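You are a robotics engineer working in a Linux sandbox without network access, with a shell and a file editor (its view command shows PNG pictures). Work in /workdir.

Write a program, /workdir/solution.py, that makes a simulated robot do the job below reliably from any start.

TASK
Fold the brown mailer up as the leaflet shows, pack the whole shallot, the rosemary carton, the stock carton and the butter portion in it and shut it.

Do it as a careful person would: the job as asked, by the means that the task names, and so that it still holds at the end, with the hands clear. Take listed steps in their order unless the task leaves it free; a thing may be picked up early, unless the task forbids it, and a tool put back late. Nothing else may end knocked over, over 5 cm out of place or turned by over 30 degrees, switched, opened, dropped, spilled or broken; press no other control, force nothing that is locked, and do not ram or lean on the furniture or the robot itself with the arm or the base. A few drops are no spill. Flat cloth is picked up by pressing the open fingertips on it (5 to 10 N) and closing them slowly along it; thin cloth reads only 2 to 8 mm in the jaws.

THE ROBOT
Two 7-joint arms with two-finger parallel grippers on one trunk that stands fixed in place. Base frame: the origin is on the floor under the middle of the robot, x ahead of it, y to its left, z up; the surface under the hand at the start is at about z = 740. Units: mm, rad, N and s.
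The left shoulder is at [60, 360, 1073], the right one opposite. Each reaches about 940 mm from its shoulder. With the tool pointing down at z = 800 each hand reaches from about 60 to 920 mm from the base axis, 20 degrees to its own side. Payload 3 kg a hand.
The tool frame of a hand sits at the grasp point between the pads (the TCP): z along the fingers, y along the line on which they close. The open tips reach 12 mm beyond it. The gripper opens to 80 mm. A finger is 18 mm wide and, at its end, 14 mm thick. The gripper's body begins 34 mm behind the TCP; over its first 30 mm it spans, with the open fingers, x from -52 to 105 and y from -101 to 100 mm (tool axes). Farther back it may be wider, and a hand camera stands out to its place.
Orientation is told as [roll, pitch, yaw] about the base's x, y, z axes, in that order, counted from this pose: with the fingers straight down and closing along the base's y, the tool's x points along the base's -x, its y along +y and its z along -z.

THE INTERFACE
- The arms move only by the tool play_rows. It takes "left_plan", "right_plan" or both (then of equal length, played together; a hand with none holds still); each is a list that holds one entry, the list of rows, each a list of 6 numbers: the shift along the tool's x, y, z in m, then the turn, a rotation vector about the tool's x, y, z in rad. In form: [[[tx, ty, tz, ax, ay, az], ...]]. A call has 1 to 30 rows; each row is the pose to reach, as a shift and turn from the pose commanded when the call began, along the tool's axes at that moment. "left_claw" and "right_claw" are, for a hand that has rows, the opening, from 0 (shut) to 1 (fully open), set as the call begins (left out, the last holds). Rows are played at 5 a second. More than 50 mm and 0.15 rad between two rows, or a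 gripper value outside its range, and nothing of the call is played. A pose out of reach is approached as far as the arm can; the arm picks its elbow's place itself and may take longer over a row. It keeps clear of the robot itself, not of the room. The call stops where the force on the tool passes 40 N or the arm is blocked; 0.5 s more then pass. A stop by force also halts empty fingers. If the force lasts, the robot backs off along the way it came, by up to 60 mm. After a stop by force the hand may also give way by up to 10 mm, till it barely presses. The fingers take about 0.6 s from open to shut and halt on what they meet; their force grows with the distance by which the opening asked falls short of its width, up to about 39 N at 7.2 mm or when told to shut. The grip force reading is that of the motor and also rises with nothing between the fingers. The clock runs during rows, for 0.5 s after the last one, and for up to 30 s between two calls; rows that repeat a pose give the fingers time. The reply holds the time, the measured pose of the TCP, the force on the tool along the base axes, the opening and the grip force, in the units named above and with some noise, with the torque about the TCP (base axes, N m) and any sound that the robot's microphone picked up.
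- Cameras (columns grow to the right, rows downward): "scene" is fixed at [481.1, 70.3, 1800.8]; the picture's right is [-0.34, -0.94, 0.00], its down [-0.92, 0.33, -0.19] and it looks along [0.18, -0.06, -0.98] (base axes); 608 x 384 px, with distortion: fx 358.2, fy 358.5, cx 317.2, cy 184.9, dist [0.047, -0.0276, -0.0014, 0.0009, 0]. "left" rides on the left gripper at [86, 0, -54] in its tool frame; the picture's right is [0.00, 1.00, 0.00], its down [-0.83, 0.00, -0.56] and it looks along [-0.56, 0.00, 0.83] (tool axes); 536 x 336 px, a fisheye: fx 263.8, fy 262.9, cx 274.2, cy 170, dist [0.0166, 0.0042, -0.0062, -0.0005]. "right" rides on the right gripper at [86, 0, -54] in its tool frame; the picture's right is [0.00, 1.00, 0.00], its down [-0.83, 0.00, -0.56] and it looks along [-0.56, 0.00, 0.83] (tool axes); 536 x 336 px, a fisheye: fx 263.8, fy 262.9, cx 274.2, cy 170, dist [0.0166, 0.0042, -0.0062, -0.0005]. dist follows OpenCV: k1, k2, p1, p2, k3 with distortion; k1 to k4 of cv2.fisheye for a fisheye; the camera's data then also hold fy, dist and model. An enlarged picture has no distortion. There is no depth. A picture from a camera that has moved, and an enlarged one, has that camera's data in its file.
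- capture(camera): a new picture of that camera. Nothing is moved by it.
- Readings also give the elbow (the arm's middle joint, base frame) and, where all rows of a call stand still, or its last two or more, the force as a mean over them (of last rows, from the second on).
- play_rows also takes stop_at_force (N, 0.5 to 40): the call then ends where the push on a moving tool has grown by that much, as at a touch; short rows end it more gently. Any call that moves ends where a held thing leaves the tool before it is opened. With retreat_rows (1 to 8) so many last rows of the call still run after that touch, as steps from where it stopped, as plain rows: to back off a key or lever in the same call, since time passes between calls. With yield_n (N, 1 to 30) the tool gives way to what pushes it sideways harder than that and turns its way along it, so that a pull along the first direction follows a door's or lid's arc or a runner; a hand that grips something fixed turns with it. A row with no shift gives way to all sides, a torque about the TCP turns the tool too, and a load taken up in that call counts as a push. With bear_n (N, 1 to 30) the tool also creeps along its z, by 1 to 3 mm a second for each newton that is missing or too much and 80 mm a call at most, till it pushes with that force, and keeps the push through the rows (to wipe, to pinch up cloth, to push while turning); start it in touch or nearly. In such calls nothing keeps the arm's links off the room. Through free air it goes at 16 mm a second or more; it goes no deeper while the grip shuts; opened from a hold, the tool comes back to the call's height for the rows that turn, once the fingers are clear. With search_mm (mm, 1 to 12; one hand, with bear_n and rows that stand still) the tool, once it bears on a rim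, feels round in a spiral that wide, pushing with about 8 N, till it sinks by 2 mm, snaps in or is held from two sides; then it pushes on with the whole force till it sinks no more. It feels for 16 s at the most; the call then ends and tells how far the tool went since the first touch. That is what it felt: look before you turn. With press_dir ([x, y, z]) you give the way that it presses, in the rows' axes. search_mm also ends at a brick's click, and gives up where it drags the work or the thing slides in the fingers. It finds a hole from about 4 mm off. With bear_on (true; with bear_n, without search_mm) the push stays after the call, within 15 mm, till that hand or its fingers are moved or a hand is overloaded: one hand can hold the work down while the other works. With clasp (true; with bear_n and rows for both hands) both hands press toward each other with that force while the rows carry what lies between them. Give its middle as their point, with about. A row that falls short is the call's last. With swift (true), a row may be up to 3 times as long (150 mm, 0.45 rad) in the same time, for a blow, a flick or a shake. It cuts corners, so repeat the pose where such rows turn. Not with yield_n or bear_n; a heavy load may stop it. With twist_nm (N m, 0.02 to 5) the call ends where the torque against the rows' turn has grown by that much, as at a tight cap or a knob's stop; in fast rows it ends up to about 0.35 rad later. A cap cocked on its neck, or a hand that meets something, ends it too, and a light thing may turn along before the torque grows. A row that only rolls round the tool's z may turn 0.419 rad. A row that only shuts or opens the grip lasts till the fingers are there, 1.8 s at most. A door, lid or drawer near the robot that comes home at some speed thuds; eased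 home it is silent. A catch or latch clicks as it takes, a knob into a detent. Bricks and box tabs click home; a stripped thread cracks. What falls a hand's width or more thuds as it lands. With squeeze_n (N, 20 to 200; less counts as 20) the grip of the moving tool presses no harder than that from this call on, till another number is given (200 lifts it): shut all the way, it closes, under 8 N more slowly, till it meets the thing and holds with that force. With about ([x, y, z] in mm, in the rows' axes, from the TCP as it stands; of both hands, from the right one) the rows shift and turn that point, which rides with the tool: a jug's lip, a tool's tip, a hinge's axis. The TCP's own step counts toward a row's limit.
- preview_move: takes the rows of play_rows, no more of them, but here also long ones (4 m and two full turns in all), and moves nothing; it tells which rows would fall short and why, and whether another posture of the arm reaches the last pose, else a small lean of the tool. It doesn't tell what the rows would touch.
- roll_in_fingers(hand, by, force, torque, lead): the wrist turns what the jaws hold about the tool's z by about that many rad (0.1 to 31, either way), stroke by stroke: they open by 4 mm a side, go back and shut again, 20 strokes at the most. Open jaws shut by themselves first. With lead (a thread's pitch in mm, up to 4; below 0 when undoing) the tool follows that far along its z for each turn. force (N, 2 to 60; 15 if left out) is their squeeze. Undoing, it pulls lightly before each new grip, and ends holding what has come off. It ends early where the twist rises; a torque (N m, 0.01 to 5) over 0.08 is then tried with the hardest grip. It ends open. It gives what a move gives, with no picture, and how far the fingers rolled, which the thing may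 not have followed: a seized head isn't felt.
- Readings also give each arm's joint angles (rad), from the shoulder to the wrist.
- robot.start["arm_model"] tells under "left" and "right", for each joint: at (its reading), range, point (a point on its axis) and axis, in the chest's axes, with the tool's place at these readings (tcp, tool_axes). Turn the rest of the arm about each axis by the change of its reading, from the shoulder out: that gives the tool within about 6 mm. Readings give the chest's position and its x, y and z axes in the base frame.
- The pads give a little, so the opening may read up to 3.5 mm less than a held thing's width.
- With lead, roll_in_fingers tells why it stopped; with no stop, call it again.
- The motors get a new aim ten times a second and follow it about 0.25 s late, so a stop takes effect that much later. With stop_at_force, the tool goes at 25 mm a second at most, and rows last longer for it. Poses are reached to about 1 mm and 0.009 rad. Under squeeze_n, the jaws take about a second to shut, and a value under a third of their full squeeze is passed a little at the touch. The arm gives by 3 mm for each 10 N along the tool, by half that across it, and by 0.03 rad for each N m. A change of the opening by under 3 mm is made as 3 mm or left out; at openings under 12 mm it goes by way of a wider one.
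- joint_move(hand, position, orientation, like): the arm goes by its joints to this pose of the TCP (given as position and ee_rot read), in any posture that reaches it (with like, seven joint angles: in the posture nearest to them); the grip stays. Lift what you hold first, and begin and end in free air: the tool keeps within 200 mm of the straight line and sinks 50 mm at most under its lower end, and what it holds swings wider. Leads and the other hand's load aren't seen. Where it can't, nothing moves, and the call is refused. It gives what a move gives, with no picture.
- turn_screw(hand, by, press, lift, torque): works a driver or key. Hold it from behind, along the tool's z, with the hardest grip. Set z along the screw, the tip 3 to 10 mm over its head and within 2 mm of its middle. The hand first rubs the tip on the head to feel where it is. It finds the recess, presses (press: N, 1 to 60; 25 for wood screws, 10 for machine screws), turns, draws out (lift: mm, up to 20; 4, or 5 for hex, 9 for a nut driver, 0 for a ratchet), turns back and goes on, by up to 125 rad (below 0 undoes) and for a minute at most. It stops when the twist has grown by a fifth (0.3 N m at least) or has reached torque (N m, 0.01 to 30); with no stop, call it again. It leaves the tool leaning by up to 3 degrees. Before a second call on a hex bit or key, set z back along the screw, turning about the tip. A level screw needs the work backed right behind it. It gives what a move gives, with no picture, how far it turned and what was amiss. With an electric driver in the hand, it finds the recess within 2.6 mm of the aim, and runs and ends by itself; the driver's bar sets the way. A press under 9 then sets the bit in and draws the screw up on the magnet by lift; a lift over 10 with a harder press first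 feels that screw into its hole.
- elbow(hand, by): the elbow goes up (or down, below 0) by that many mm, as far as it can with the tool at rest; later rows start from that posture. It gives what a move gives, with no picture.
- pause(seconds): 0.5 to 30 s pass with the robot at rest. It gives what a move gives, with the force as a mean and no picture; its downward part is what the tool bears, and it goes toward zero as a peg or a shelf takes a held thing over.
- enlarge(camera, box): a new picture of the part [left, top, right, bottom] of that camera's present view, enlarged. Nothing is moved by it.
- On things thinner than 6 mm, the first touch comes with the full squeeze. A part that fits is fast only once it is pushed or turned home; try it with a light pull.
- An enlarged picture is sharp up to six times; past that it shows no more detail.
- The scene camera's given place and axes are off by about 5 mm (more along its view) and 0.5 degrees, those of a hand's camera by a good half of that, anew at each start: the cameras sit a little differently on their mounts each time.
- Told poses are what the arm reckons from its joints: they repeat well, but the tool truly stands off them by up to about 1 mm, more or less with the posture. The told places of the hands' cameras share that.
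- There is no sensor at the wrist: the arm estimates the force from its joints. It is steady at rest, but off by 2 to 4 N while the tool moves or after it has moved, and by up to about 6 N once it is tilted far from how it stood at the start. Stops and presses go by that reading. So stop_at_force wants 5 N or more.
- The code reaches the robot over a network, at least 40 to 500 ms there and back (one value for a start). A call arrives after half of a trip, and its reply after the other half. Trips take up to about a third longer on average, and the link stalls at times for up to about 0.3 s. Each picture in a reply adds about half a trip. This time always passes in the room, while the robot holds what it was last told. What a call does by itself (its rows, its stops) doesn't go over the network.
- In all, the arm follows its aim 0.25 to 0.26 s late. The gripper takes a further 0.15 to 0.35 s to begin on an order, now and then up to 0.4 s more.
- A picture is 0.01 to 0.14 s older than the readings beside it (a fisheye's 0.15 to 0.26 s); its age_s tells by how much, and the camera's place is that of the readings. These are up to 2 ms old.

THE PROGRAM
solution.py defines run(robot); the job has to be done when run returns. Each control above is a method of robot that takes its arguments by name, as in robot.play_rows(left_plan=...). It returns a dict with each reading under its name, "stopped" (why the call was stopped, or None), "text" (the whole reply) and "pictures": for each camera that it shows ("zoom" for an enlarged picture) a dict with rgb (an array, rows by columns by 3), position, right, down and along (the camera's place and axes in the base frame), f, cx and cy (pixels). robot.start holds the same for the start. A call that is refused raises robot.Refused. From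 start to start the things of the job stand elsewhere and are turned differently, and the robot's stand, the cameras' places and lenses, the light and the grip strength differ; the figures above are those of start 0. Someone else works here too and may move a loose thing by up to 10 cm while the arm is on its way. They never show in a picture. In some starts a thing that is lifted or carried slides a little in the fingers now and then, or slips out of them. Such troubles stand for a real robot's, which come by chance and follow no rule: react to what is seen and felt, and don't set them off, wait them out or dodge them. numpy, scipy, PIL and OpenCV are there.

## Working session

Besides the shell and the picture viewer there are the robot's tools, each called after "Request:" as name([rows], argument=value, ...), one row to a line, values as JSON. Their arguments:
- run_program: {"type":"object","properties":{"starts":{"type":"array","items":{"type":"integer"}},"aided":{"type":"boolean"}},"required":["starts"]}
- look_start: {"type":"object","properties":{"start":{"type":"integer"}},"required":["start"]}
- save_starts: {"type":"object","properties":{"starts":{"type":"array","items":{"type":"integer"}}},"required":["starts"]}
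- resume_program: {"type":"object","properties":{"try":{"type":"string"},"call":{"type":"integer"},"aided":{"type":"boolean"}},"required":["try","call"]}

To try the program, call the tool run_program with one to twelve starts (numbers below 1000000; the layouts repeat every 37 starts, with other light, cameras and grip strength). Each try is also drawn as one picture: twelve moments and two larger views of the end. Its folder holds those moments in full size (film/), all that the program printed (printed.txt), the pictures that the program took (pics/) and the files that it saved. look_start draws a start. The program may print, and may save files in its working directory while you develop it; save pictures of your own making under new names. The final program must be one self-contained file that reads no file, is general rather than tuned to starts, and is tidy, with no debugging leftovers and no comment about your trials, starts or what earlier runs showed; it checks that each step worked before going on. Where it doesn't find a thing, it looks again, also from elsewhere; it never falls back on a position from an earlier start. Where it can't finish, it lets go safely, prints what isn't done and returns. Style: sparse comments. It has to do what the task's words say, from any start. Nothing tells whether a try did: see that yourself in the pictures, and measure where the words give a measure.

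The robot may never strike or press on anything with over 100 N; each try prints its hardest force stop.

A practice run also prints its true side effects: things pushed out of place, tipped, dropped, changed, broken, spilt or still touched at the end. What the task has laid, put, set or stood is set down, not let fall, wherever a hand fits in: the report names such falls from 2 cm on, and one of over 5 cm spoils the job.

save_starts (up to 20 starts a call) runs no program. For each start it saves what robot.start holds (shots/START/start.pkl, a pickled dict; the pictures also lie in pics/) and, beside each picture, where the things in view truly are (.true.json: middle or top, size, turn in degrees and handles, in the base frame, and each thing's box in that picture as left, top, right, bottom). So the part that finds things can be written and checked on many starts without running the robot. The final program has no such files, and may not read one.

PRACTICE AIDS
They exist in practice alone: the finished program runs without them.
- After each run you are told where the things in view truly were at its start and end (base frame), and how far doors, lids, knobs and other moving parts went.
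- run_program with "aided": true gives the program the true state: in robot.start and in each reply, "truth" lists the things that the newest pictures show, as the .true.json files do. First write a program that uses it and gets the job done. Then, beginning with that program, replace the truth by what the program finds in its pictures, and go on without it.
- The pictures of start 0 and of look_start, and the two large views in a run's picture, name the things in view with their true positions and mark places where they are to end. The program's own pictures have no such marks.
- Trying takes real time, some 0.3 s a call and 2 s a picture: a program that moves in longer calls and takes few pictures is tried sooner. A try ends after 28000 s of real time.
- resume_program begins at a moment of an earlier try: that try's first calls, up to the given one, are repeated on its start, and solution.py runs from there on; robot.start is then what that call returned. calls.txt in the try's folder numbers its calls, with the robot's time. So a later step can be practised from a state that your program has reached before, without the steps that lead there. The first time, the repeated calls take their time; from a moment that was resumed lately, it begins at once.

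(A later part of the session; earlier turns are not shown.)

```bash
cd /workdir; cat src/c_arms.py src/e_plan.py
```

```text
# The arms. A hand's attitude is split into a lean and a yaw, so that wide turns avoid the wrist's stop.

def split(T, side):
    Q = T[:3, :3] @ DOWN
    axis = np.array([-Q[1, 2], Q[0, 2], 0.0])
    lean = axis * np.degrees(np.arctan2(norm(axis), Q[2, 2])) / max(norm(axis), 1e-9)
    return np.r_[T[:3, 3], lean[:2], wrap(yaw_of(turn(*-lean) @ Q) + 90 * side) - 90 * side]


def join(x):
    return pose(x[:3], turn(x[3], x[4]) @ turn(z=x[5]) @ DOWN)


def wide_turn(A, B):
    return apart(A, B)[1] >= 45 and max(A[2, 2], B[2, 2]) < -0.5


def rows_needed(A, B, side, speed, spin):
    distance, angle = apart(A, B)
    if wide_turn(A, B):
        change = split(B, side) - split(A, side)
        angle = norm(change[3:5]) + abs(change[5])
    return max(1, int(np.ceil(max(distance / speed, angle / spin) - 1e-6)))


def between(A, B, side, n):
    if wide_turn(A, B):
        return [join(x) for x in steps([split(A, side), split(B, side)], n)]
    return [blend(A, B, t) for t in np.arange(1, n + 1) / n]


def block(x0, x1, y0, y1, z0, z1, step):
    return grid(*[np.linspace(a, b, max(2, round((b - a) / step) + 1)) for a, b in ((x0, x1), (y0, y1), (z0, z1))])


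def fingers(opening):
    x, share, z = grid(np.linspace(-9, 9, 5), (0, 0.5, 1), np.linspace(-25, 12, 10)).T
    y = opening / 2 + share * (13.5 + 0.66 * np.maximum(-6 - z, 0))
    return np.r_[np.c_[x, y, z], np.c_[x, -y, z]]


BODY = np.r_[block(-24, 24, -103, 103, -112, -34, 16), block(-52, -28, -16, 16, -85, -44, 16),
             block(73, 115, -21, 21, -87, -45, 14), block(-45, 45, -45, 45, -260, -112, 30)]


SWIVELS = 0, 20, 40, 60


class Arm:
    """The kinematics of one arm. Its swivel is how far the elbow leans outward."""

    def __init__(self, start, name):
        model = start['arm_model'][name]
        self.side = SIDE[name]
        self.zero, self.range = np.degrees(model['at']), np.degrees(model['range'])
        self.range[3, 0] += 15
        self.points = np.array(model['point'], float)
        self.axes = model['axis'] / norm(model['axis'], axis=1, keepdims=True)
        self.chest = pose(start['chest position'], np.transpose(start['chest axes']))
        self.tool = pose(model['tcp'], axes(model['tool_axes'][0], model['tool_axes'][2]))

    def forward(self, q):
        """The tool's pose, and each joint's point and axis."""
        X, points, directions = self.chest, [], []
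        for p, axis, angle in zip(self.points, self.axes, q - self.zero):
            points.append(moved(X, p))
            directions.append(X[:3, :3] @ axis)
            R = turn(*axis * angle)
            X = X @ pose(p - R @ p, R)
        return X @ self.tool, np.array(points), np.array(directions)

    def solve(self, T, q, swivel=None):
        """The joint angles nearest to q that reach T, regardless of their limits; NaN if there are none."""
        for _ in range(25 if np.isfinite(q).all() else 0):
            X, points, directions = self.forward(q)
            miss = np.r_[(T[:3, 3] - X[:3, 3]) / 300, np.radians(turn_of(T[:3, :3] @ X[:3, :3].T))]
            J = np.r_[np.cross(directions, X[:3, 3] - points).T / 300, directions.T]
            if swivel is not None:
                miss = np.r_[miss, -self.side * sin(swivel) - directions[3, 2]]
                J = np.r_[J, [np.r_[np.cross(directions[:3], directions[3])[:, 2], np.zeros(4)]]]
            if np.abs(miss).max() < 3e-3:
                return q
            change = np.degrees(J.T @ np.linalg.solve(J @ J.T + 1e-4 * np.eye(len(miss)), miss))
            q = q + change / max(1, np.abs(change).max() / 17)
        return np.full(7, np.nan)

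    def postures(self, T, swivel):
        """The joint angles that reach T at that swivel, with the shoulder turned either way."""
        q = np.array([0, 15, 0, 110, 0, 55, -45.0])
        home = self.forward(q)[0]
        for share in (0.3, 0.6, 1):
            q = self.solve(home, q, swivel * share)
        start, goal = split(home, self.side), split(T, self.side)
        for x in steps([start, np.r_[goal[:5], start[5]]], 5):
            q = self.solve(join(x), q, swivel)
        middle = self.range[6].mean()
        q[6] = middle + wrap(q[6] + (goal[5] - start[5]) * self.side - middle)
        q = self.solve(T, q, swivel)
        return [q for q in (q, np.r_[wrap(q[0] + 180), -q[1], wrap(q[2] + 180), q[3:]]) if self.slack(q) > 0]

    def routes(self, poses, swivels):
        """The ways to pass the poses within the joints' limits, each with the swivel that it begins at."""
        found = [(swivel, self.route(poses, q)) for swivel in swivels for q in self.postures(poses[0], swivel)]
        return [(swivel, route) for swivel, route in found if self.slack(route) > 0]

    def route(self, poses, q):
        """The joint angles at each of the poses, passing from one to the next in rows."""
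        found, last = [], poses[0]
        for T in poses:
            for X in between(last, T, self.side, rows_needed(last, T, self.side, 90, 20)):
                q = self.solve(X, q)
            found.append(q)
            last = T
        return np.array(found)

    def slack(self, route):
        """The least angle left to any joint's limit or to a locked wrist."""
        q = np.reshape(route, (-1, 7))
        wrist = np.hypot(q[:, 5], np.abs(q[:, 4]) - 90) - 10
        return np.nan_to_num(np.c_[q - self.range[:, 0], self.range[:, 1] - q, wrist].min(), nan=-99)

    def aloft(self, T, height):
        """T raised to that height at least. Near the shoulder it leans outward, which spares the elbow."""
        outward = (T[:3, 3] - moved(self.chest, self.points[1]))[:2]
        x, y = 20 * ramp(norm(outward), 370, 270) * ramp(height, 24, 100) * outward / norm(outward)
        return pose([*T[:2, 3], max(T[2, 3], TABLE + height)], turn(-y, x) @ T[:3, :3])

    def bones(self, q):
        """Points along the forearm, and along the wrist and the hand."""
        X, points, _ = self.forward(q)
        hand = np.r_[np.linspace([0, 0, -230], [0, 0, -20], 7), np.linspace([0, -70, -73], [0, 70, -73], 5)]
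        return np.linspace(points[3], points[4], 10), moved(X, np.r_[hand, [[70, 0, -66]]])


def arm_gap(first, second):
    """The room to spare between each forearm and the other arm."""
    def distance(a, b):
        return norm(a[:, None] - b, axis=2).min()
    return min(distance(first[0], second[0]) - 230, distance(first[0], second[1]) - 150,
               distance(second[0], first[1]) - 150)


class Rig:
    """The robot with its latest readings."""

    def __init__(self, robot):
        self.robot = robot
        self.readings = dict(robot.start)
        self.clicks = 0
        self.left, self.right = Hand(self, 'left'), Hand(self, 'right')
        self.left.other, self.right.other = self.right, self.left

    def call(self, control, **arguments):
        try:
            reply = getattr(self.robot, control)(**arguments)
        except self.robot.Refused as refusal:
            raise Failed(f'{control} was refused: {refusal}') from refusal
        self.readings.update(reply)
        self.clicks += ' '.join(re.findall('heard:.*', reply['text'])).count('click')
        return reply

    def pause(self, seconds):
        self.call('pause', seconds=seconds)

    def move(self, paths, speed=45, spin=8, opening=None, hold=0, **options):
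        """Takes hands through their poses together, by speed (mm) and spin (degrees) a row. Tells of a touch."""
        paths = {hand: np.reshape(path, (-1, 4, 4)) for hand, path in paths.items()}
        rows = {hand: [hand.aim] for hand in paths}
        for k in range(max(map(len, paths.values()))):
            goals = {hand: path[min(k, len(path) - 1)] for hand, path in paths.items()}
            n = max(rows_needed(rows[hand][-1], goal, hand.side, speed, spin) for hand, goal in goals.items())
            for hand, goal in goals.items():
                rows[hand] += between(rows[hand][-1], goal, hand.side, n)
        rows = {hand: poses[1:] + poses[-1:] * hold for hand, poses in rows.items()}
        claws = {} if opening is None else {f'{hand.name}_claw': min(opening / 80, 1.0) for hand in paths}
        while any(rows.values()):
            played = self.play({hand: poses[:30] for hand, poses in rows.items()}, {**options, **claws})
            if played is None:
                return True
            rows, claws = {hand: poses[played:] for hand, poses in rows.items()}, {}
        return False

    def play(self, plans, options):
        """Plays one call and tells how many rows are done; None after a touch that was asked for."""
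        for hand, poses in plans.items():
            offsets = inv(hand.aim) @ np.array(poses)
            rows = np.c_[offsets[:, :3, 3] / 1000, np.radians(turn_of(offsets[:, :3, :3]))]
            options[f'{hand.name}_plan'] = [rows.tolist()]
        reply = self.call('play_rows', **options)
        short = 'out of reach' in reply['text']
        if not reply['stopped'] and not short:
            for hand, poses in plans.items():
                hand.aim = poses[-1]
            return len(poses)
        overloaded = 'passed its limit' in reply['text']
        for hand in (self.left, self.right) if overloaded else plans:
            hand.aim, hand.adrift = hand.at(), True
        if 'held thing left' in reply['text']:
            if not any(hand.holds for hand in plans):
                return int(re.search(r'stopped in row (\d+)', reply['text']).group(1))
        elif 'stop_at_force' in options and not short and not overloaded:
            return None
        raise Failed(reply['stopped'] or 'a pose is out of reach')


class Hand:
    def __init__(self, rig, name):
        self.rig, self.name, self.side = rig, name, SIDE[name]
        self.arm = Arm(rig.robot.start, name)
        self.aim, self.adrift = self.at(), False
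        self.holds = None

    def read(self, what):
        return np.array(self.rig.readings[f'{self.name}_{what}'])

    def at(self):
        return pose(self.read('position'), Rotation.from_euler('xyz', self.read('ee_rot')).as_matrix() @ DOWN)

    def width(self):
        return float(self.read('grip_width'))

    def joints(self):
        return np.degrees(self.read('joint angles'))

    def move(self, path, **options):
        return self.rig.move({self: path}, **options)

    def grip(self, opening, rows=4, **options):
        self.move(self.aim, opening=opening, hold=rows - 1, **options)

    def travel(self, poses, opening=None, swivels=SWIVELS):
        """Goes through free air to the first of the poses, and arrives in a posture that suits them all."""
        poses = np.reshape(poses, (-1, 4, 4))
        others = self.other.arm.bones(self.other.joints())
        way = self.arm.route([self.aim] + between(self.aim, poses[0], self.side, 4), self.joints())

        def merit(route):
            slack = self.arm.slack(route)
            return min(slack, 20, *[10 + arm_gap(others, self.arm.bones(q)) / 4 for q in route if slack > 0])

        def change(route):
            return np.nan_to_num(np.abs(route[0] - way[-1]).max())
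        best = max([route for _, route in self.arm.routes(poses, swivels)], default=None,
                   key=lambda route: merit(route) - change(route) / 20)
        if best is None:
            raise Failed('a pose is out of reach')
        if (self.adrift or self.arm.slack(way) < 3 or change(best) > 20
                or merit(self.arm.route(poses, way[-1])) < min(merit(best) - 1, 10)):
            self.swing(poses[0], best[0])
        self.move(poses[0], opening=opening, hold=1)

    def rise(self, height):
        if self.aim[2, 3] < TABLE + height:
            self.move(self.arm.aloft(self.aim, height))

    def swing(self, T, goal, splits=2):
        """Moves by the joints, in parts if the tool would stray from the straight line."""
        halfway = (self.joints() + goal) / 2
        middle, line = self.arm.forward(halfway)[0], (self.aim[:3, 3] + T[:3, 3]) / 2
        if not splits or norm(middle[:3, 3] - line) < 70 and middle[2, 3] > line[2] - 25:
            try:
                reply = self.rig.call(
                    'joint_move', hand=self.name, position=T[:3, 3].tolist(), like=np.radians(goal).tolist(),
                    orientation=Rotation.from_matrix(T[:3, :3] @ DOWN).as_euler('xyz').tolist())
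            except Failed:
                if not splits:
                    raise
            else:
                self.aim, self.adrift = (self.at(), True) if reply['stopped'] else (T, False)
                if reply['stopped']:
                    raise Failed(reply['stopped'])
                return
        middle[:3, 3] = line + [0, 0, 15]
        solved = self.arm.solve(middle, halfway)
        self.swing(middle, solved if np.isfinite(solved).all() else halfway, splits - 1)
        self.swing(T, goal, splits - 1)

    def feel(self, T, direction, depth):
        """Pushes on from T until something holds the tool back. Tells how far past T that is."""
        lag = (self.aim[:3, 3] - self.at()[:3, 3]) @ direction
        for reach in depth + np.arange(4) * 1.5:
            self.move(pose(reach * direction) @ T, speed=2, hold=2)
            gone = (self.at()[:3, 3] - T[:3, 3]) @ direction
            if reach - gone - lag > 0.9:
                return gone
        raise Failed('nothing was felt where it was seen')


# Planning: which hand does what, in which posture.


class Planner:
    def __init__(self, hands, room):
        self.hands, self.room = hands, room
        self.relief = room.relief()
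        self.x = min(480.0, room.depth - 262)
        reach = block(self.x - 50, self.x + 60, -420, 420, TABLE + 30, TABLE + 30, 10)
        self.y = min((0, -12, 12, -24, 24), key=lambda y: room.clashes(self.relief, reach + [0, y, 0]))

    def bench(self, hand):
        """Where the mailer lies while this hand raises the back wall."""
        return on_table(self.x, 120 * hand.side, 90 + 90 * hand.side)

    def centre(self):
        return on_table(self.x + 5, self.y, -90)

    def options(self, hand, poses, opening):
        """The swivels at which the hand can pass the poses, each with the joints' slack and route."""
        cloud = np.r_[BODY, fingers(opening)]
        if any(self.room.clashes(self.relief, moved(T, cloud)) for T in poses):
            return []
        return [(swivel, hand.arm.slack(route), route) for swivel, route in hand.arm.routes(poses, (5, 25, 50))]

    def front(self, M):
        """How to raise the front wall: the pushing hand, its u and facing, and the pressing arm's swivel."""
        plans = []
        for hand in self.hands:
            for u in (-40, 0, 40):
                for presser_swivel, presser_slack, (_, pressing) in self.options(
                        hand.other, M @ [presser(u, 15, 110), presser(u, 15, 0)], 80):
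                    bones = hand.other.arm.bones(pressing)
                    for facing in (0, 180):
                        for swivel, slack, route in self.options(hand, M @ ploughing(u, facing), 0):
                            gap = min(arm_gap(bones, hand.arm.bones(q)) for q in route)
                            score = min(slack, presser_slack, (gap + 20) / 3, 22) - (swivel + presser_swivel) / 100
                            plans.append((score, (hand, u, facing, presser_swivel)))
        score, plan = max(plans, key=lambda entry: entry[0], default=(0, None))
        return plan if score > 3 else None

    def shove(self, M, distance):
        """How both hands push the flat blank toward its lid: for each its u, facing and swivel."""
        plans = []
        for s in (-1, 1):
            plan, score = {}, np.inf
            for hand in self.hands:
                u = 210 * s * hand.side
                ways = [(slack, facing, swivel, route) for facing in (0, 90, 180, 270)
                        for swivel, slack, route in self.options(
                            hand, M @ [pusher(u, facing, v, z) for v, z in ((-80, 90), (-75, 0), (distance - 65, 0))], 0)]
                plan[hand] = (u, *max(ways, key=lambda way: min(way[0], 25) - way[2] / 100, default=(0, 0, 0, None)))
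                score = min(score, plan[hand][1])
            if score:
                gap = min(arm_gap(*[hand.arm.bones(plan[hand][4][k]) for hand in self.hands]) for k in range(3))
                plans.append((min(score, gap / 3), {hand: (u, facing, swivel) for hand, (u, _, facing, swivel, _) in plan.items()}))
        score, plan = max(plans, key=lambda entry: entry[0], default=(0, None))
        return plan if score > 4 else None

    def ways(self, M, goal):
        """Places for the blank from M to the goal: it is turned where there is room all round."""
        pivot = pose([0, 95, 0])
        start, end = (M @ pivot)[:2, 3], (goal @ pivot)[:2, 3]
        spot = min(self.room.depth - 312, 520), 0
        change = wrap(yaw_of(goal) - yaw_of(M))
        for corner in (start, (start[0], 0)):
            for yaw in yaw_of(M) + np.array([change, change - 360 * np.sign(change)]):
                if abs(yaw - yaw_of(M)) < 230:
                    keys = [(*point, yaw_of(M)) for point in (start, corner, spot)] + [(*spot, yaw), (*end, yaw)]
                    yield [M] + [on_table(*key) @ inv(pivot) for key in steps(keys, 12)]

    def drag(self, M, front_angle):
        """How to bring the blank to a bench: the dragging hand, its side, the places, the bench's hand."""
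        plans = []
        rim = MAILER.rim({'x': 0, 'y': 0, 'yaw': 0, 'front': 88})[0] - [0, 0, TABLE]
        for folder in self.hands:
            for places in self.ways(M, self.bench(folder)):
                brushes = sum(self.room.clashes(self.relief, moved(place, rim)) for place in places[2:])
                length = sum(apart(A, B)[1] for A, B in zip(places, places[1:]))
                for hand in self.hands:
                    for s in (-1, 1):
                        grip = front_grip(s, front_angle)
                        poses = [M @ hover(grip, 170), M @ grip, *dragging(s, places, 60)]
                        for _, slack, _ in self.options(hand, poses, 32):
                            score = min(slack, 20) - brushes / 5 - length / 60 + (hand is folder) / 2
                            plans.append((score, (hand, s, places, folder)))
        return max(plans, key=lambda entry: entry[0], default=(0, None))[1]

    def grasp(self, item, height, offset, relief):
        """The best way to take an item: its cost, the hand, the pose and the opening."""
        plans = []
        for hand in [hand for hand in self.hands if hand.side * item['y'] > -120]:
            for yaw in item['yaw'], item['yaw'] + 180:
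                T = above(item['x'], item['y'], height + 12, yaw) @ pose([offset, 0, 0])
                poses = [hand.arm.aloft(T, 135), hand.arm.aloft(T, 60), T]
                slack = max([hand.arm.slack(route) for _, route in hand.arm.routes(poses, (0, 30))], default=0)
                for spare in (22, 12) * int(slack > 1):
                    opening = item['size'][1] + spare
                    clashes = self.room.clashes(relief, moved(T, np.r_[BODY, fingers(opening)]))
                    cost = clashes + abs(wrap(yaw + 20 * hand.side)) / 180 - spare / 50 + 2 * (slack < 12)
                    plans.append((cost + max(0, -hand.side * item['y']) / 10, hand, T, opening))
        return min(plans, key=lambda entry: entry[0], default=(np.inf, None, None, None))

    def free_spot(self, item, hand, relief, needed):
        """The nearest place on the hand's side where the item is out of the way and easy to take again."""
        spots = grid(range(380, 790, 12), np.arange(340, 620, 12) * hand.side, (0, 90))
        cost = norm(spots[:, :2] - [item['x'], item['y']], axis=1) + 0.6 * np.abs(spots[:, 0] - 500) + spots[:, 2]
        taken = needed | ~self.room.bare | (relief > 0)
        for x, y, yaw in spots[np.argsort(cost)]:
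            spot = {**item, 'x': x, 'y': y, 'yaw': -yaw * hand.side}
            if not taken[self.room.draw([footprint(spot, 10)])].any():
                cost, taker, T, _ = self.grasp(spot, 12, 0, cv2.dilate(relief, np.ones((5, 5))))
                if cost < 0.5 and taker is hand:
                    return spot
        raise Failed('there is no free spot on the table')
```

```bash
cd /workdir; sed -n 318,368p src/f_job.py; cat src/b_vision.py
```

```text
        width = 63 - hand.feel(self.M @ pusher(u, facing, -132, floor), self.M[:3, 1], 3)
        arc = [(-69 - (width - 3 - 0.3 * min(angle, 6)) * cos(angle), floor + width * sin(angle))
               for angle in range(2, 41, 2)]
        self.work({hand: [pusher(u, facing, v, z) for v, z in arc]}, hold=1)
        self.work({hand: pusher(u, facing, -150, 45)}, speed=10)

    def shove(self, plan, distance):
        def move(*points, **options):
            self.work({hand: [pusher(u, facing, v, z) for v, z in points]
                       for hand, (u, facing, _) in plan.items()}, **options)
        for hand, (u, facing, swivel) in plan.items():
            hand.travel(self.M @ [pusher(u, facing, -80, 90), pusher(u, facing, distance - 65, 0)], 0, [swivel])
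        self.confirm()
        move((-75, 20), (-75, 0.8), speed=10, hold=1)
        move((distance - 65, 0.8), speed=8)
        move((distance - 80, 10), (distance - 80, 130), hold=1)
        self.box = placed_at(self.box, self.M @ pose([0, distance, 0]))
        self.confirm()
        self.withdraw()

    def pinch(self, hand, grip_at, onward, height=170, swivels=SWIVELS):
        """Takes the front wall between the fingers."""
        start = grip_at(self.angle('front'))
        hand.travel([self.M @ hover(start, height), self.M @ start, *onward], 32, swivels)
        self.work({hand: hover(start, 140)}, hold=1)
        self.confirm()
        grip = grip_at(self.angle('front'))
        self.work({hand: back(grip, 40)})
        self.work({hand: grip}, speed=12, hold=1)
        hand.grip(0, 5, squeeze_n=200)
        if not 1.5 < hand.width() < 6:
            raise Failed('missed the front wall')
        hand.holds = 'mailer'

    def unpinch(self, hand, grip_at, angle):
        self.work({hand: grip_at(angle)}, speed=5, spin=4)
        self.box['front'], hand.holds = angle, None
        hand.grip(26, 3)
        self.work({hand: hover(grip_at(angle), 140)}, hold=1)

    def drag(self, hand, s, places):
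        """Slides the pinched mailer through the places, with its front wall upright."""
        grip = front_grip(s, 88)
        self.work({hand: [front_grip(s, angle) for angle in np.linspace(self.angle('front'), 88, 4)]}, spin=5)
        shift = inv(places[0]) @ self.M
        try:
            hand.move([up(M @ blend(shift, np.eye(4), t) @ grip, 3) for M, t in zip(places, np.linspace(0, 1, len(places)))]
                      + [places[-1] @ grip], speed=18, spin=4.5, hold=1)
        finally:
            self.box = placed_at(self.box, hand.aim @ inv(grip))



# Vision. Colours are told relative to the table's: warmth is log(R / B), green and light likewise.

def ramp(x, lo, hi):
    return np.clip((x - lo) / (hi - lo), 0, 1)


COLOURS = {
    'table': lambda w, g, l: (w < 0.17) & (np.abs(g) < 0.1),
    'card': lambda w, g, l: (w > 0.55) & (w < 1.05) & (g > -0.035) & (g < 0.11),
    'shallot': lambda w, g, l: (w > 0.7) & (g < -0.035),
    'rosemary': lambda w, g, l: (w < 0.7) & (g > 0.13),
    'stock': lambda w, g, l: (w > 0.8) & (g > 0.15),
    'butter': lambda w, g, l: (w > 0.25) & (w < 0.55) & (np.abs(g - 0.02) < 0.06) & (l > -0.35)}


class Camera:
    """What is learnt about one camera: the error of its mount and the table's colour in it."""

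    def __init__(self, name):
        self.name = name
        self.error = np.zeros(6)
        self.tint = None


class View:
    def __init__(self, camera, picture):
        self.camera, self.picture = camera, picture
        self.told = pose(picture['position'], np.c_[picture['right'], picture['down'], picture['along']])
        self.rgb = cv2.GaussianBlur(picture['rgb'].astype(np.float32), (0, 0), 0.7) + 2
        r, g, b = np.log(self.rgb).transpose(2, 0, 1)
        colour = np.dstack([r - b, g - (r + b) / 2, (r + g + b) / 3])
        cloth = self.read(colour, grid(range(350, 760, 8), range(-480, 480, 8), [TABLE]))
        cloth = cloth[np.isfinite(cloth[:, 0]) & (cloth[:, 2] > 3.3)]
        if camera.tint is None:
            camera.tint = np.median(cloth[cloth[:, 0] <= np.percentile(cloth[:, 0], 45)], 0)
        plain = cloth[np.abs(cloth[:, 0] - camera.tint[0]) < 0.1, 2]
        light = np.median(plain) if len(plain) > 50 else camera.tint[2]
        self.colour = (colour - [*camera.tint[:2], light]).transpose(2, 0, 1)
        self.bright = colour[..., 2] > 2.7
        self.masks = {}

    def place(self, error=None):
        error = self.camera.error if error is None else error
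        return self.told @ pose(error[:3], turn(*error[3:]))

    def project(self, points, error=None):
        c = self.picture
        x, y, z = np.moveaxis(moved(inv(self.place(error)), points), -1, 0)
        if c.get('model') == 'fisheye':
            r = np.hypot(x, y) + 1e-9
            angle = np.minimum(np.arctan2(r, z), 1.6)
            scale = angle * np.polyval(np.r_[c['dist'][::-1], 1], angle ** 2) / r
            u, v = x * scale, y * scale
        else:
            u, v = x / np.maximum(z, 1), y / np.maximum(z, 1)
            if c.get('dist') is not None:
                k1, k2, p1, p2, k3 = c['dist']
                r2 = np.minimum(u * u + v * v, 2)
                scale = np.polyval([k3, k2, k1, 1], r2)
                u, v = (u * scale + 2 * p1 * u * v + p2 * (r2 + 2 * u * u),
                        v * scale + 2 * p2 * u * v + p1 * (r2 + 2 * v * v))
        return np.stack([c['f'] * u + c['cx'], c.get('fy', c['f']) * v + c['cy']], -1)

    def read(self, image, points):
        return pixels(image, self.project(points))

    def mask(self, *kinds):
        if kinds not in self.masks:
            shown = np.any([COLOURS[kind](*self.colour) for kind in kinds], 0) & self.bright
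            self.masks[kinds] = shown.astype(np.float32)
        return self.masks[kinds]

    def shows(self, points, *kinds):
        return self.read(self.mask(*kinds), points) > 0.5


def pixels(image, uv):
    """Interpolated image values; NaN outside the picture."""
    flat = np.clip(uv.reshape(-1, 2), -9, 9999).astype(np.float32)
    padded = np.r_[flat, np.zeros((-len(flat) % 1024 or 1024, 2), np.float32)].reshape(-1, 1024, 2)
    values = cv2.remap(image.astype(np.float32, copy=False), padded, None, cv2.INTER_LINEAR, borderValue=[np.nan] * 4)
    return values.reshape(-1, *image.shape[2:])[:len(flat)].reshape(*uv.shape[:-1], *image.shape[2:])


def silhouette(shape, view, uv):
    cover = np.zeros(view.rgb.shape[:2], np.uint8)
    corners = np.round(np.clip(uv, -3000, 3000) * 8).astype(np.int32)
    for span in shape.spans:
        for mix in (0, 0.5, 1):
            outline = corners[0, span] + np.round(mix * (corners[1, span] - corners[0, span])).astype(np.int32)
            cv2.fillPoly(cover, [outline], 1, shift=3)
    return cover


def find_edges(shape, state, view, kind, reach):
    """Pairs outline points of the shape with the nearest step from its colour to the ground's."""
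    rim = shape.rim(state)
    uv = view.project(rim)
    middle = uv.mean(0)
    normal = (middle[shape.next] - middle[shape.prior])[:, ::-1] * [1, -1]
    normal /= norm(normal, axis=1, keepdims=True) + 1e-9
    for span in shape.spans:
        normal[span] *= np.sign(((middle[span] - middle[span].mean(0)) * normal[span]).sum(1, keepdims=True))
    level = ((uv[1] - uv[0]) * normal).sum(1) > 0
    outer = np.where(level[:, None], uv[1], uv[0])
    cover = silhouette(shape, view, uv)
    index = np.flatnonzero((pixels(cover, outer + 3 * normal) < 0.1) & (pixels(cover, outer + 6 * normal) < 0.1))
    if not len(index):
        return index, np.zeros(0), np.zeros((0, 2)), np.zeros((0, 2)), 0
    outer, normal, level = outer[index], normal[index], level[index].astype(int)
    per_mm = view.picture['f'] / norm(rim[0, index] - view.told[:3, 3], axis=1)
    limit = np.maximum(2.0, reach * per_mm)
    t = np.arange(-np.ceil(limit.max()) - 5, np.ceil(limit.max()) + 5.1, 0.5)
    line = outer[:, None] + t[:, None] * normal[:, None]
    own = view.mask(kind) if kind == 'card' else closed(view.mask(kind))
    ground = view.mask('table') if kind == 'card' else view.mask('table', 'card') * (1 - own)
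    inside, outside = np.nan_to_num(pixels(own, line)), np.nan_to_num(pixels(ground, line))
    before = np.mean([np.roll(inside, k, 1) for k in (3, 5, 7)], 0)
    after = np.mean([np.roll(outside, -k, 1) for k in (4, 6, 8)], 0)
    step = (before > 0.6) & (after > 0.6) & (np.abs(t) <= limit[:, None])
    step &= np.roll(outside, -2, 1) + np.roll(inside, 1, 1) > 0.5
    nearest = np.where(step, np.abs(t), 1e9).argmin(1)
    found = step[np.arange(len(index)), nearest]
    wrong = (inside[:, (t > 2) & (t < 5)].mean(1) > 0.7) | (outside[:, (t < -2) & (t > -5)].mean(1) > 0.7)
    window = np.clip(nearest[:, None] + np.arange(-9, 10), 0, len(t) - 1)
    around = np.take_along_axis(line, window[..., None], 1)
    if kind == 'card':
        rgb = np.nan_to_num(pixels(view.rgb, around))
        excess = rgb[..., 0] - np.exp(view.camera.tint[0]) * rgb[..., 2]
        low, high = excess[:, -3:].mean(1, keepdims=True), excess[:, :3].mean(1, keepdims=True)
        share = np.clip((excess - low) / np.maximum(high - low, 1), 0, 1)
    else:
        share = (np.take_along_axis(inside, window, 1) + 1 - np.take_along_axis(outside, window, 1)) / 2
    offset = t[nearest] - 4.75 + 0.5 * share.sum(1)
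    seen = outer + offset[:, None] * normal
    return index[found], level[found], normal[found], seen[found], int((wrong & ~found).sum())


def closed(mask):
    return cv2.morphologyEx(mask, cv2.MORPH_CLOSE, cv2.getStructuringElement(cv2.MORPH_ELLIPSE, (9, 9)))


def fit(shape, state, doubt, views, kind='card', reaches=(25, 15, 8, 4, 2.5), calibrate=False):
    """Fits the entries of the state named in doubt (their prior spreads) to the outlines seen.

    Returns the new state, the spread left in each entry, and the share and number of outline points that agree.
    """
    keys = list(doubt)
    cameras = list({view.camera.name: view.camera for view in views}.values()) if calibrate else []
    spread = np.array([doubt[key] for key in keys], float)
    for camera in cameras:
        spread = np.r_[spread, np.repeat([3, 0.3], 3) * (1.7 if camera.name == 'scene' else 1)]
    start = np.r_[[state.get(key, 0.0) for key in keys], np.zeros(6 * len(cameras))]
    x = np.concatenate([start[:len(keys)]] + [camera.error for camera in cameras])

    def state_of(values):
        return {**state, **dict(zip(keys, values))}

    for reach in reaches:
        pairs = [find_edges(shape, state_of(x), view, kind, reach) for view in views]
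        rims = [shape.rim(state_of(x))] + [shape.rim(state_of(x + 0.1 * e)) for e in np.eye(len(x))[:len(keys)]]
        rows, misses, weights = [], [], []
        for view, (index, level, normal, seen, _) in zip(views, pairs):
            def miss(rim, error=None):
                return ((view.project(rim[level, index], error) - seen) * normal).sum(1) * mm
            if len(index):
                mm = norm(rims[0][0, index] - view.told[:3, 3], axis=1) / view.picture['f']
                now = miss(rims[0])
                J = np.zeros((len(index), len(x)))
                J[:, :len(keys)] = np.array([miss(rim) - now for rim in rims[1:]]).T / 0.1
                if calibrate:
                    k = len(keys) + 6 * cameras.index(view.camera)
                    J[:, k:k + 6] = np.array([miss(rims[0], view.camera.error + 0.02 * e) - now
                                              for e in np.eye(6)]).T / 0.02
                rows.append(J)
                misses.append(now)
                weights.append(0.25 / (0.5 + (0.6 * mm) ** 2))
        if not rows:
            return state, dict(doubt), 0.0, 0
        J, now, weight = np.concatenate(rows), np.concatenate(misses), np.concatenate(weights)
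        change = np.zeros(len(x))
        for _ in range(4):
            w = weight / (1 + ((now + J @ change) / (0.35 * reach)) ** 2)
            H = J.T @ (w[:, None] * J) + np.diag(spread ** -2.0)
            change = -np.linalg.solve(H, J.T @ (w * now) + (x - start) / spread ** 2)
        x = x + change
        for k, camera in enumerate(cameras):
            camera.error = x[len(keys) + 6 * k:][:6]
    agree = len(now)
    return state_of(x), dict(zip(keys, np.sqrt(np.diag(inv(H))))), agree / (agree + sum(p[4] for p in pairs)), agree


def search(shape, state, views, kind, radius, step, yaws):
    """The place near the given one where the shape covers the most of its colour and the least table."""
    body = moved(inv(frame_of(state)), shape.face(state))
    body = body[::max(1, len(body) // 150)]
    span = np.arange(-radius - norm(body, axis=1).max() - 2 * step, radius + norm(body, axis=1).max() + 2 * step, step)
    shifts = grid(*[np.arange(-(radius // step), radius // step + 1)] * 2).astype(int)
    heights, layer = np.unique(np.round(body[:, 2] / 12) * 12 + shape.thickness / 2, return_inverse=True)
    cells = grid(heights + TABLE, span + state['x'], span + state['y'])[:, [1, 2, 0]]
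    votes = sum(np.nan_to_num(view.read(view.mask(kind) - view.mask('table'), cells)) for view in views)
    votes = votes.reshape(len(heights), len(span), len(span))
    best = -np.inf, state
    for yaw in state['yaw'] + np.asarray(yaws):
        cell = np.round((body @ turn(z=yaw).T - span[0])[:, :2] / step).astype(int)
        score = votes[layer, cell[:, 0] + shifts[:, :1], cell[:, 1] + shifts[:, 1:]].sum(1)
        score -= 1e-3 * norm(shifts, axis=1)
        dx, dy = shifts[score.argmax()] * step
        if score.max() > best[0]:
            best = score.max(), {**state, 'x': state['x'] + dx, 'y': state['y'] + dy, 'yaw': yaw}
    return best[1]


def scan(state, key, angles, views):
    """The crease angle at which the mailer's outline explains the pictures best; ties go to the expected one."""
    scores = np.zeros(len(angles))
    for k, angle in enumerate(angles):
        rim = MAILER.rim({**state, key: angle})
        for view in views:
            mm = norm(rim.mean((0, 1)) - view.told[:3, 3]) / view.picture['f']
            cover = silhouette(MAILER, view, view.project(rim)) > 0
            scores[k] += (view.mask('card')[cover].sum() - view.mask('table')[cover].sum()) * mm ** 2
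    return angles[np.argmax(scores - 4 * np.abs(np.asarray(angles) - state.get(key, 0)))]


def find_item(name, views, x=550, y=0, radius=700):
    """The best-fitting place of a grocery, lying on its face or on its side, or None."""
    length, width, height = GOODS[name]
    xs, ys = (np.arange(max(lo, c - radius), min(hi, c + radius), 4.0) for c, lo, hi in ((x, 130, 960), (y, -720, 720)))
    cells = grid(xs, ys, [TABLE + 0.7 * height])
    masks = [closed(cv2.morphologyEx(view.mask(name), cv2.MORPH_OPEN, np.ones((3, 3)))) for view in views]
    layers = np.array([view.read(mask, cells).reshape(len(xs), len(ys)) for view, mask in zip(views, masks)])
    agreement = np.nansum(layers, 0) / (np.isfinite(layers).sum(0) + 1)
    spots = []
    for layer in layers:
        _, _, stats, centres = cv2.connectedComponentsWithStats((layer > 0.5).astype(np.uint8))
        for area, (j, i) in zip(stats[1:, 4] * 16 / (length * width), centres[1:].astype(int)):
            if 0.3 < area < 2.6:
                spots.append((abs(np.log(area / 1.1)) - 2 * agreement[i, j], np.array([xs[i], ys[j]])))
    found, tried = [], []
    for _, spot in sorted(spots, key=lambda entry: entry[0]):
        if len(tried) < 8 and all(norm(spot - other) > 25 for other in tried):
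            tried.append(spot)
            for size in [(length, width, height)] + [(length, height, width)] * (name != 'shallot'):
                found.append(fit_item(name, size, views, *spot))
    best = max(found, key=lambda item: item['score'], default=None)
    return best if best and best['score'] > 0.3 else None


def fit_item(name, size, views, x, y, rise=0):
    length, width, height = size
    state = {'x': x, 'y': y, 'yaw': 0.0, 'size': size, 'rise': rise}
    if name == 'shallot':
        shape = Shape([[(25 * cos(a), 16.5 * sin(a)) for a in range(0, 360, 15)]], 10, 3)
        state['rise'] += 10.5
    else:
        shape = Shape([rectangle(-length / 2, length / 2, -width / 2, width / 2)], height, 4)
    state = search(shape, state, views, name, 21, 3, range(0, 180, 8))
    state, _, share, count = fit(shape, state, {'x': 10, 'y': 10, 'yaw': 15}, views, name, (10, 6, 4, 3))
    face = shape.face(state)
    seen = [(np.nan_to_num(view.read(view.mask(name), face)).mean(), len(find_edges(shape, state, view, name, 3)[0]))
            for view in views]
    filled = sum(fill * n for fill, n in seen) / max(count, 1)
    return {**state, 'score': share ** 2 * ramp(filled, 0.2, 0.55) * min(1, count / (0.55 * len(shape.next)))}


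class Room:
    """A map of the table: where it is bare, and how high the things on it stand."""
    CELL = 6.0

    def __init__(self, views, mailer, items):
        self.xs, self.ys = np.arange(100, 1100, self.CELL), np.arange(-760, 760, self.CELL)
        cells = grid(self.xs, self.ys, [TABLE])
        open_to = [np.maximum(view.mask('table') * (view.colour[2] > -0.9),
                              cv2.dilate(silhouette(MAILER, view, view.project(MAILER.rim(mailer))), np.ones((5, 5))))
                   for view in views]
        hidden, self.height = np.ones(len(cells), bool), np.zeros(len(cells))
        for z in range(0, 130, 16):
            for view, image in zip(views, open_to):
                hidden[hidden] = ~(view.read(image, cells[hidden] + [0, 0, z]) > 0.7)
            self.height[hidden] = z + 16
        self.height = self.height.reshape(len(self.xs), len(self.ys))
        for item in items:
            self.height[self.draw([footprint(item, 12)])] = 0
        taken = cv2.morphologyEx((self.height > 0).astype(np.uint8), cv2.MORPH_OPEN, np.ones((2, 2)))
        middle = np.abs(self.ys) < 400
        edge = np.median(self.xs[(taken[:, middle] == 0).argmax(0)])
        self.bare = (taken == 0) & (self.xs > edge + 12)[:, None]
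        self.height[(taken == 0) | (self.xs < edge + 24)[:, None]] = 0
        # Leaflets are wide and lean back.
        far = ((self.height > 0) & (self.xs > edge + 420)[:, None]).astype(np.uint8)
        blobs = cv2.connectedComponents(far)[1]
        behind = np.isin(blobs, blobs[cv2.morphologyEx(far, cv2.MORPH_OPEN, np.ones((15, 25))) > 0])
        self.height[behind] = (20 + 1.4 * self.CELL * np.cumsum(behind, 0))[behind]
        self.depth = self.xs[behind[:, np.abs(self.ys) < 260].any(1)].min(initial=self.xs[-1])

    def cells(self, points):
        index = np.round((np.asarray(points)[:, :2] - [self.xs[0], self.ys[0]]) / self.CELL).astype(int)
        return np.clip(index, 0, [len(self.xs) - 1, len(self.ys) - 1])

    def draw(self, outlines):
        image = np.zeros((len(self.xs), len(self.ys)), np.uint8)
        for outline in outlines:
            cv2.fillConvexPoly(image, self.cells(outline)[:, ::-1].astype(np.int32), 1)
        return image > 0

    def relief(self, items=()):
        height = self.height.copy()
        for item in items:
            height[self.draw([footprint(item)])] = item['size'][2] + 4
        return cv2.dilate(height, np.ones((3, 3)))

    def clashes(self, relief, points):
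        height = relief[tuple(self.cells(points).T)]
        return int(((height > 0) & (points[:, 2] - TABLE < height + 4)).sum())


def footprint(item, margin=0):
    a, b = item['size'][0] / 2 + margin, item['size'][1] / 2 + margin
    return moved(frame_of(item), [(u, v, 0) for u, v in rectangle(-a, a, -b, b)])
```

```bash
cd /workdir; ls dev runs | head -150; cat dev/wrap.py dev/build.py dev/tv.py; nproc; free -g
```

```text
dev:
aid.py
box.py
build.py
clr.py
col.py
e1.py
e2.py
e3.py
e4.py
ed.py
gapm.py
kin.py
last.sh
lg.sh
lib.py
m.py
mall.sh
mk.sh
mock.py
montage.py
msum.py
off.py
pics.py
s1.py
s2.py
s3.py
s4.py
s5.py
s6.py
t1.py
tb.sh
tr.py
tv.py
util.py
v1.py
v2.py
v3.py
v4.py
v5.py
vt.py
wrap.py

runs:
003_start0
004_start0
005_start35
006_start35
007_start35
008_start35
009_start35
010_start35
011_start35
012_start5
013_start5
014_start5
015_start5
016_start5
017_start5
018_start5
019_start5
020_start5
021_start5
022_start5
023_start5
024_start5
025_start5
026_start5
027_start5
028_start5
029_start5
030_start5
031_start5
032_start5
033_start5
034_start5
035_start5
036_start5
037_start5
038_start5
039_start5
040_start5
041_start5
042_start5
043_start5
044_start5
045_start5
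046_start5
047_start5
048_start5
049_start5
050_start5
051_start5
052_start5
053_start5
054_start5
055_start5
056_start5
057_start0
057_start1
057_start13
057_start2
057_start3
057_start5
058_start5
059_start5
060_start5
061_start5
062_start5
063_start5
064_start5
065_start5
066_start5
067_start5
068_start5
069_start5
070_start5
071_start5
072_start10
072_start12
072_start13
072_start15
072_start20
072_start31
072_start32
072_start33
073_start0
073_start1
073_start11
073_start14
073_start2
073_start3
073_start4
073_start5
073_start6
073_start7
073_start8
073_start9
074_start14
074_start31
074_start4
074_start5


# ---- development wrapper
import builtins, json, pickle, zlib, base64, time as _time, traceback, sys
_LOG=open('log.txt','w',buffering=1); _TR=open('trace.jsonl','w',buffering=1)
J=None; _N=[0]; _T0=_time.time()
def print(*a): builtins.print(f"[{_N[0]} {J.rig.readings['time']:.0f}]" if J else '',*a,file=_LOG)
SHORT={'front wall':'front','back wall':'back','lid':'lid','tuck flap':'flap'}
for _s,_n in ((-1,'left'),(1,'right')):
    SHORT.update({f'{_n} front ear':('front ear',_s),f'{_n} back ear':('back ear',_s),f'{_n} outer wall':('outer',_s),f'{_n} wall top':('top',_s),f'{_n} inner wall':('inner',_s),f'{_n} lid wing':('wing',_s)})
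TN={'butter':'butter portion','rosemary':'rosemary carton','stock':'stock carton','shallot':'whole shallot'}
def _short(k): return k if isinstance(k,str) else 'LR'[k[1]>0]+''.join(w[0] for w in k[0].split())
def _truth(): return {t['name']:t for t in J.rig.readings.get('truth',[])}
def _tframe():
    t=_truth()
    if 'brown mailer' not in t: return None
    m=t['brown mailer']; c=np.array(m['centre'],float); a=m['yaw']
    loc={'left outer wall':(-108.2,0),'right outer wall':(108.2,0),'front wall':(0,-69),'back wall':(0,69)}
    for k,l in (('left inner wall',(-178,0)),('right inner wall',(178,0)),('lid',(0,132.2)),('tuck flap',(0,266.6))):
        if 'brown mailer '+k in t and abs(t['brown mailer '+k]['pivot'][2]-741.6)<1.5: loc[k]=l
    A=[(0,0)];B=[c[:2]]
    for k,l in loc.items():
        if 'brown mailer '+k in t: A.append(l); B.append(t['brown mailer '+k]['pivot'][:2])
    A=np.array(A,float);B=np.array(B,float)
    if len(A)>2:
        a0=A-A.mean(0); b0=B-B.mean(0); a=np.degrees(np.arctan2((a0[:,0]*b0[:,1]-a0[:,1]*b0[:,0]).sum(),(a0*b0).sum()))
        c[:2]=B.mean(0)-turn(z=a)[:2,:2]@A.mean(0)
    return on_table(c[0],c[1],a)
def _tang(): t=_truth(); return {v:t['brown mailer '+k]['now'] for k,v in SHORT.items() if 'brown mailer '+k in t}
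def _state():
    b=J.box
    if not b: return ''
    M=_tframe(); A=_tang(); s='(%.0f %.0f %.0f)'%(b['x'],b['y'],b['yaw'])
    if M is not None: d=inv(M)@J.M; s+=' err(%.1f %.1f %.1f)'%(d[0,3],d[1,3],yaw_of(d))
    return s+' '+' '.join(f"{_short(k)}={b.get(k,0):.0f}"+(f"/{A[k]:.0f}" if k in A else '') for k in PANELS if b.get(k) or abs(A.get(k,0))>2)
def _where():
    f=sys._getframe(); L=[]
    while f:
        if isinstance(f.f_locals.get('self'),Job) and f.f_code.co_name not in ('work','both','attempt','<lambda>','<listcomp>','view'): L.append(f'{f.f_code.co_name}:{f.f_lineno}')
        f=f.f_back
    return '<'.join(L[:3])
def _notes(r): return ' / '.join(l for l in r['text'].split('\n') if not l.startswith(('left_','right_','time','chest')) and 'joints allow' not in l)
_call=Rig.call
def call(self,control,**k):
    r=_call(self,control,**k); _N[0]+=1
    if J:
        R=self.readings; t=_truth(); M=_tframe()
        _TR.write(json.dumps(dict({k:v for k,v in R.items() if k.startswith(('left_','right_','time'))},n=_N[0],c=control,at=_where(),note=_notes(r),
            box={str(k):v for k,v in (J.box or {}).items()},err={n:c.error.tolist() for n,c in J.cameras.items()},
            tm=None if M is None else [M[0,3],M[1,3],yaw_of(M),t['brown mailer']['centre'][2]],ta={_short(k):v for k,v in _tang().items()},
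            ti={n:t[k]['centre']+[t[k]['yaw'],t[k].get('tilt')] for n,k in TN.items() if k in t}),default=float)+'\n')
        if control not in('capture','enlarge') and (r['stopped'] or 'heard' in r['text'] or 'out of reach' in r['text']) and 'as much as was asked' not in r['text']: print('  !',_where(),_notes(r)[:150])
    return r
Rig.call=call
_fit=fit; _last=[None]
def fit(*a,**k): r=_fit(*a,**k); _last[0]=r; return r
_observe=Job.observe
def observe(self,*a,**k):
    try: r=_observe(self,*a,**k)
    finally: L=_last[0]; print('  obs',_where().replace('observe:','').split('<',1)[-1],'sh%.2f n%d sp%.1f'%(L[2],L[3],max(L[1]['x'],L[1]['y'],3*L[1]['yaw'])),_state())
    return r
Job.observe=observe
_find=find_item
def find_item(name,views,*a,**k):
    r=_find(name,views,*a,**k); t=_truth().get(TN[name])
    e='' if not(r and t) else 'err(%.1f %.1f %.0f)'%(r['x']-t['centre'][0],r['y']-t['centre'][1],wrap(r['yaw']-t['yaw'],180))
    if J.planner or not r or (t and np.hypot(r['x']-t['centre'][0],r['y']-t['centre'][1])>3): print('  item',name,r and '(%.0f %.0f %.0f) w%d sc%.2f'%(r['x'],r['y'],r['yaw'],r['size'][1],r['score']),e)
    return r
_inhand=Job.in_hand
def in_hand(self,hand,*a):
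    r=_inhand(self,hand,*a); t=_truth().get(TN[hand.holds]); T=hand.at()
    print('  inhand',hand.holds,np.round(r,1),t and np.round((T[:2,3]-t['centre'][:2])@T[:2,0],1)); return r
Job.in_hand=in_hand
def _save(k):
    d={a:v for a,v in J.__dict__.items() if a not in('rig','hands','scene','planner','lead','room','cameras')}
    d=dict(job=d,lead=J.lead.name,room=J.room.__dict__,cams={n:c.__dict__ for n,c in J.cameras.items()},hands={h.name:(h.aim,h.holds,h.adrift) for h in J.hands},k=k,n=_N[0],
           start={a:v for a,v in J.rig.robot.start.items() if a in('arm_model','chest position','chest axes')},time=J.rig.readings['time'])
    open(f'ck{k}.txt','w').write(base64.b64encode(zlib.compress(pickle.dumps(d))).decode())
def run(robot):
    global J
    ck=CK and pickle.loads(zlib.decompress(base64.b64decode(CK)))
    if ck:
        for a,v in ck['start'].items(): robot.start.setdefault(a,v)
    J=job=Job(robot); k0=0
    try:
        if ck:
            job.__dict__.update(ck['job']); job.lead=getattr(job.rig,ck['lead']); job.room=Room.__new__(Room); job.room.__dict__.update(ck['room']); job.planner=Planner(job.hands,job.room)
            for n,c in ck['cams'].items(): job.cameras[n].__dict__.update(c)
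            for h in job.hands: h.aim,h.holds,h.adrift=ck['hands'][h.name]
            k0=ck['k']; _N[0]=ck['n']; job.scene=job.view('scene')
        hook(job)
        for k,(name,step) in enumerate(job.steps()):
            if k<k0: continue
            if k>UPTO: return
            t=_time.process_time(); print(f'== {k} {name}')
            if not job.try_to(job.attempt,step): print('NOT DONE',name); return
            _save(k+1); print(f'   ok cpu{_time.process_time()-t:.0f} real{_time.time()-_T0:.0f}',_state())
        job.withdraw(); print('DONE',_state())
    except Exception: print(traceback.format_exc())
def hook(job): pass
"""build.py final | build.py UPTO [rundir step] [hookfile]"""
import sys,glob,pickle,zlib,base64,re,py_compile
s=''.join(open(f).read() for f in sorted(glob.glob('/workdir/src/[a-f]_*.py')))
a=sys.argv[1:]
if a[0]!='final':
    hook=a.pop() if a[-1].endswith('.py') else None
    ck=''
    if len(a)>1:
        d=glob.glob('/workdir/runs/'+a[1]+'*')[0]; ck=open(f'{d}/ck{a[2]}.txt').read(); c=pickle.loads(zlib.decompress(base64.b64decode(ck))); print(d,'n',c['n'],'time',c['time'])
        for l in open(d+'/calls.txt'):
            if re.match(r'\s*(%d|%d|%d)\b'%(c['n']-1,c['n'],c['n']+1),l): print(l.strip()[:100])
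    s+=open('/workdir/dev/wrap.py').read()+f'UPTO={a[0]}\nCK={ck!r}\n'+(open(hook).read() if hook else '')
open('/workdir/solution.py','w').write(s); py_compile.compile('/workdir/solution.py',doraise=True)
"""tv.py run start a b hand(l/r/b) [angle keys,...]"""
import sys,json,glob,numpy as np
r,st,a,b,h=sys.argv[1:6]; keys=sys.argv[6].split(',') if len(sys.argv)>6 else []
for l in open(glob.glob(f'/workdir/runs/{r}*_start{st}/trace.jsonl')[0]):
    d=json.loads(l)
    if not int(a)<=d['n']<=int(b) or d['c'] in('capture','enlarge'): continue
    B=d['box']; x,y,w=(d['tm'] or [B['x'],B['y'],B['yaw']])[:3]; c,s=np.cos(np.radians(w)),np.sin(np.radians(w)); R=np.array([[c,s,0],[-s,c,0],[0,0,1]])
    o=[]
    for H in {'l':['left'],'r':['right'],'b':['left','right']}[h]:
        p=R@(np.array(d[H+'_position'])-[x,y,740]); F=R@d[H+'_wrist_force']; o.append('(%.1f %.1f %.1f) F(%.0f %.0f %.0f) w%.1f'%(*p,*F,d[H+'_grip_width']))
    print(d['n'],'%.0f'%d['time'],d['c'][0]+d['c'][1],d['at'].split('<')[0].split(':')[-1],*o,*[f"{k}={d['ta'][k]:.0f}" for k in keys if k in d['ta']],*(['z%.0f'%d['tm'][3]] if d['tm'] and abs(d['tm'][3]-741.5)>1 else []),'click' if 'click' in d['note'] else '','STOP' if 'stopped' in d['note'] else '')
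2
               total        used        free      shared  buff/cache   available
Mem:               3           0           3           0           0           3
Swap:              0           0           0
```

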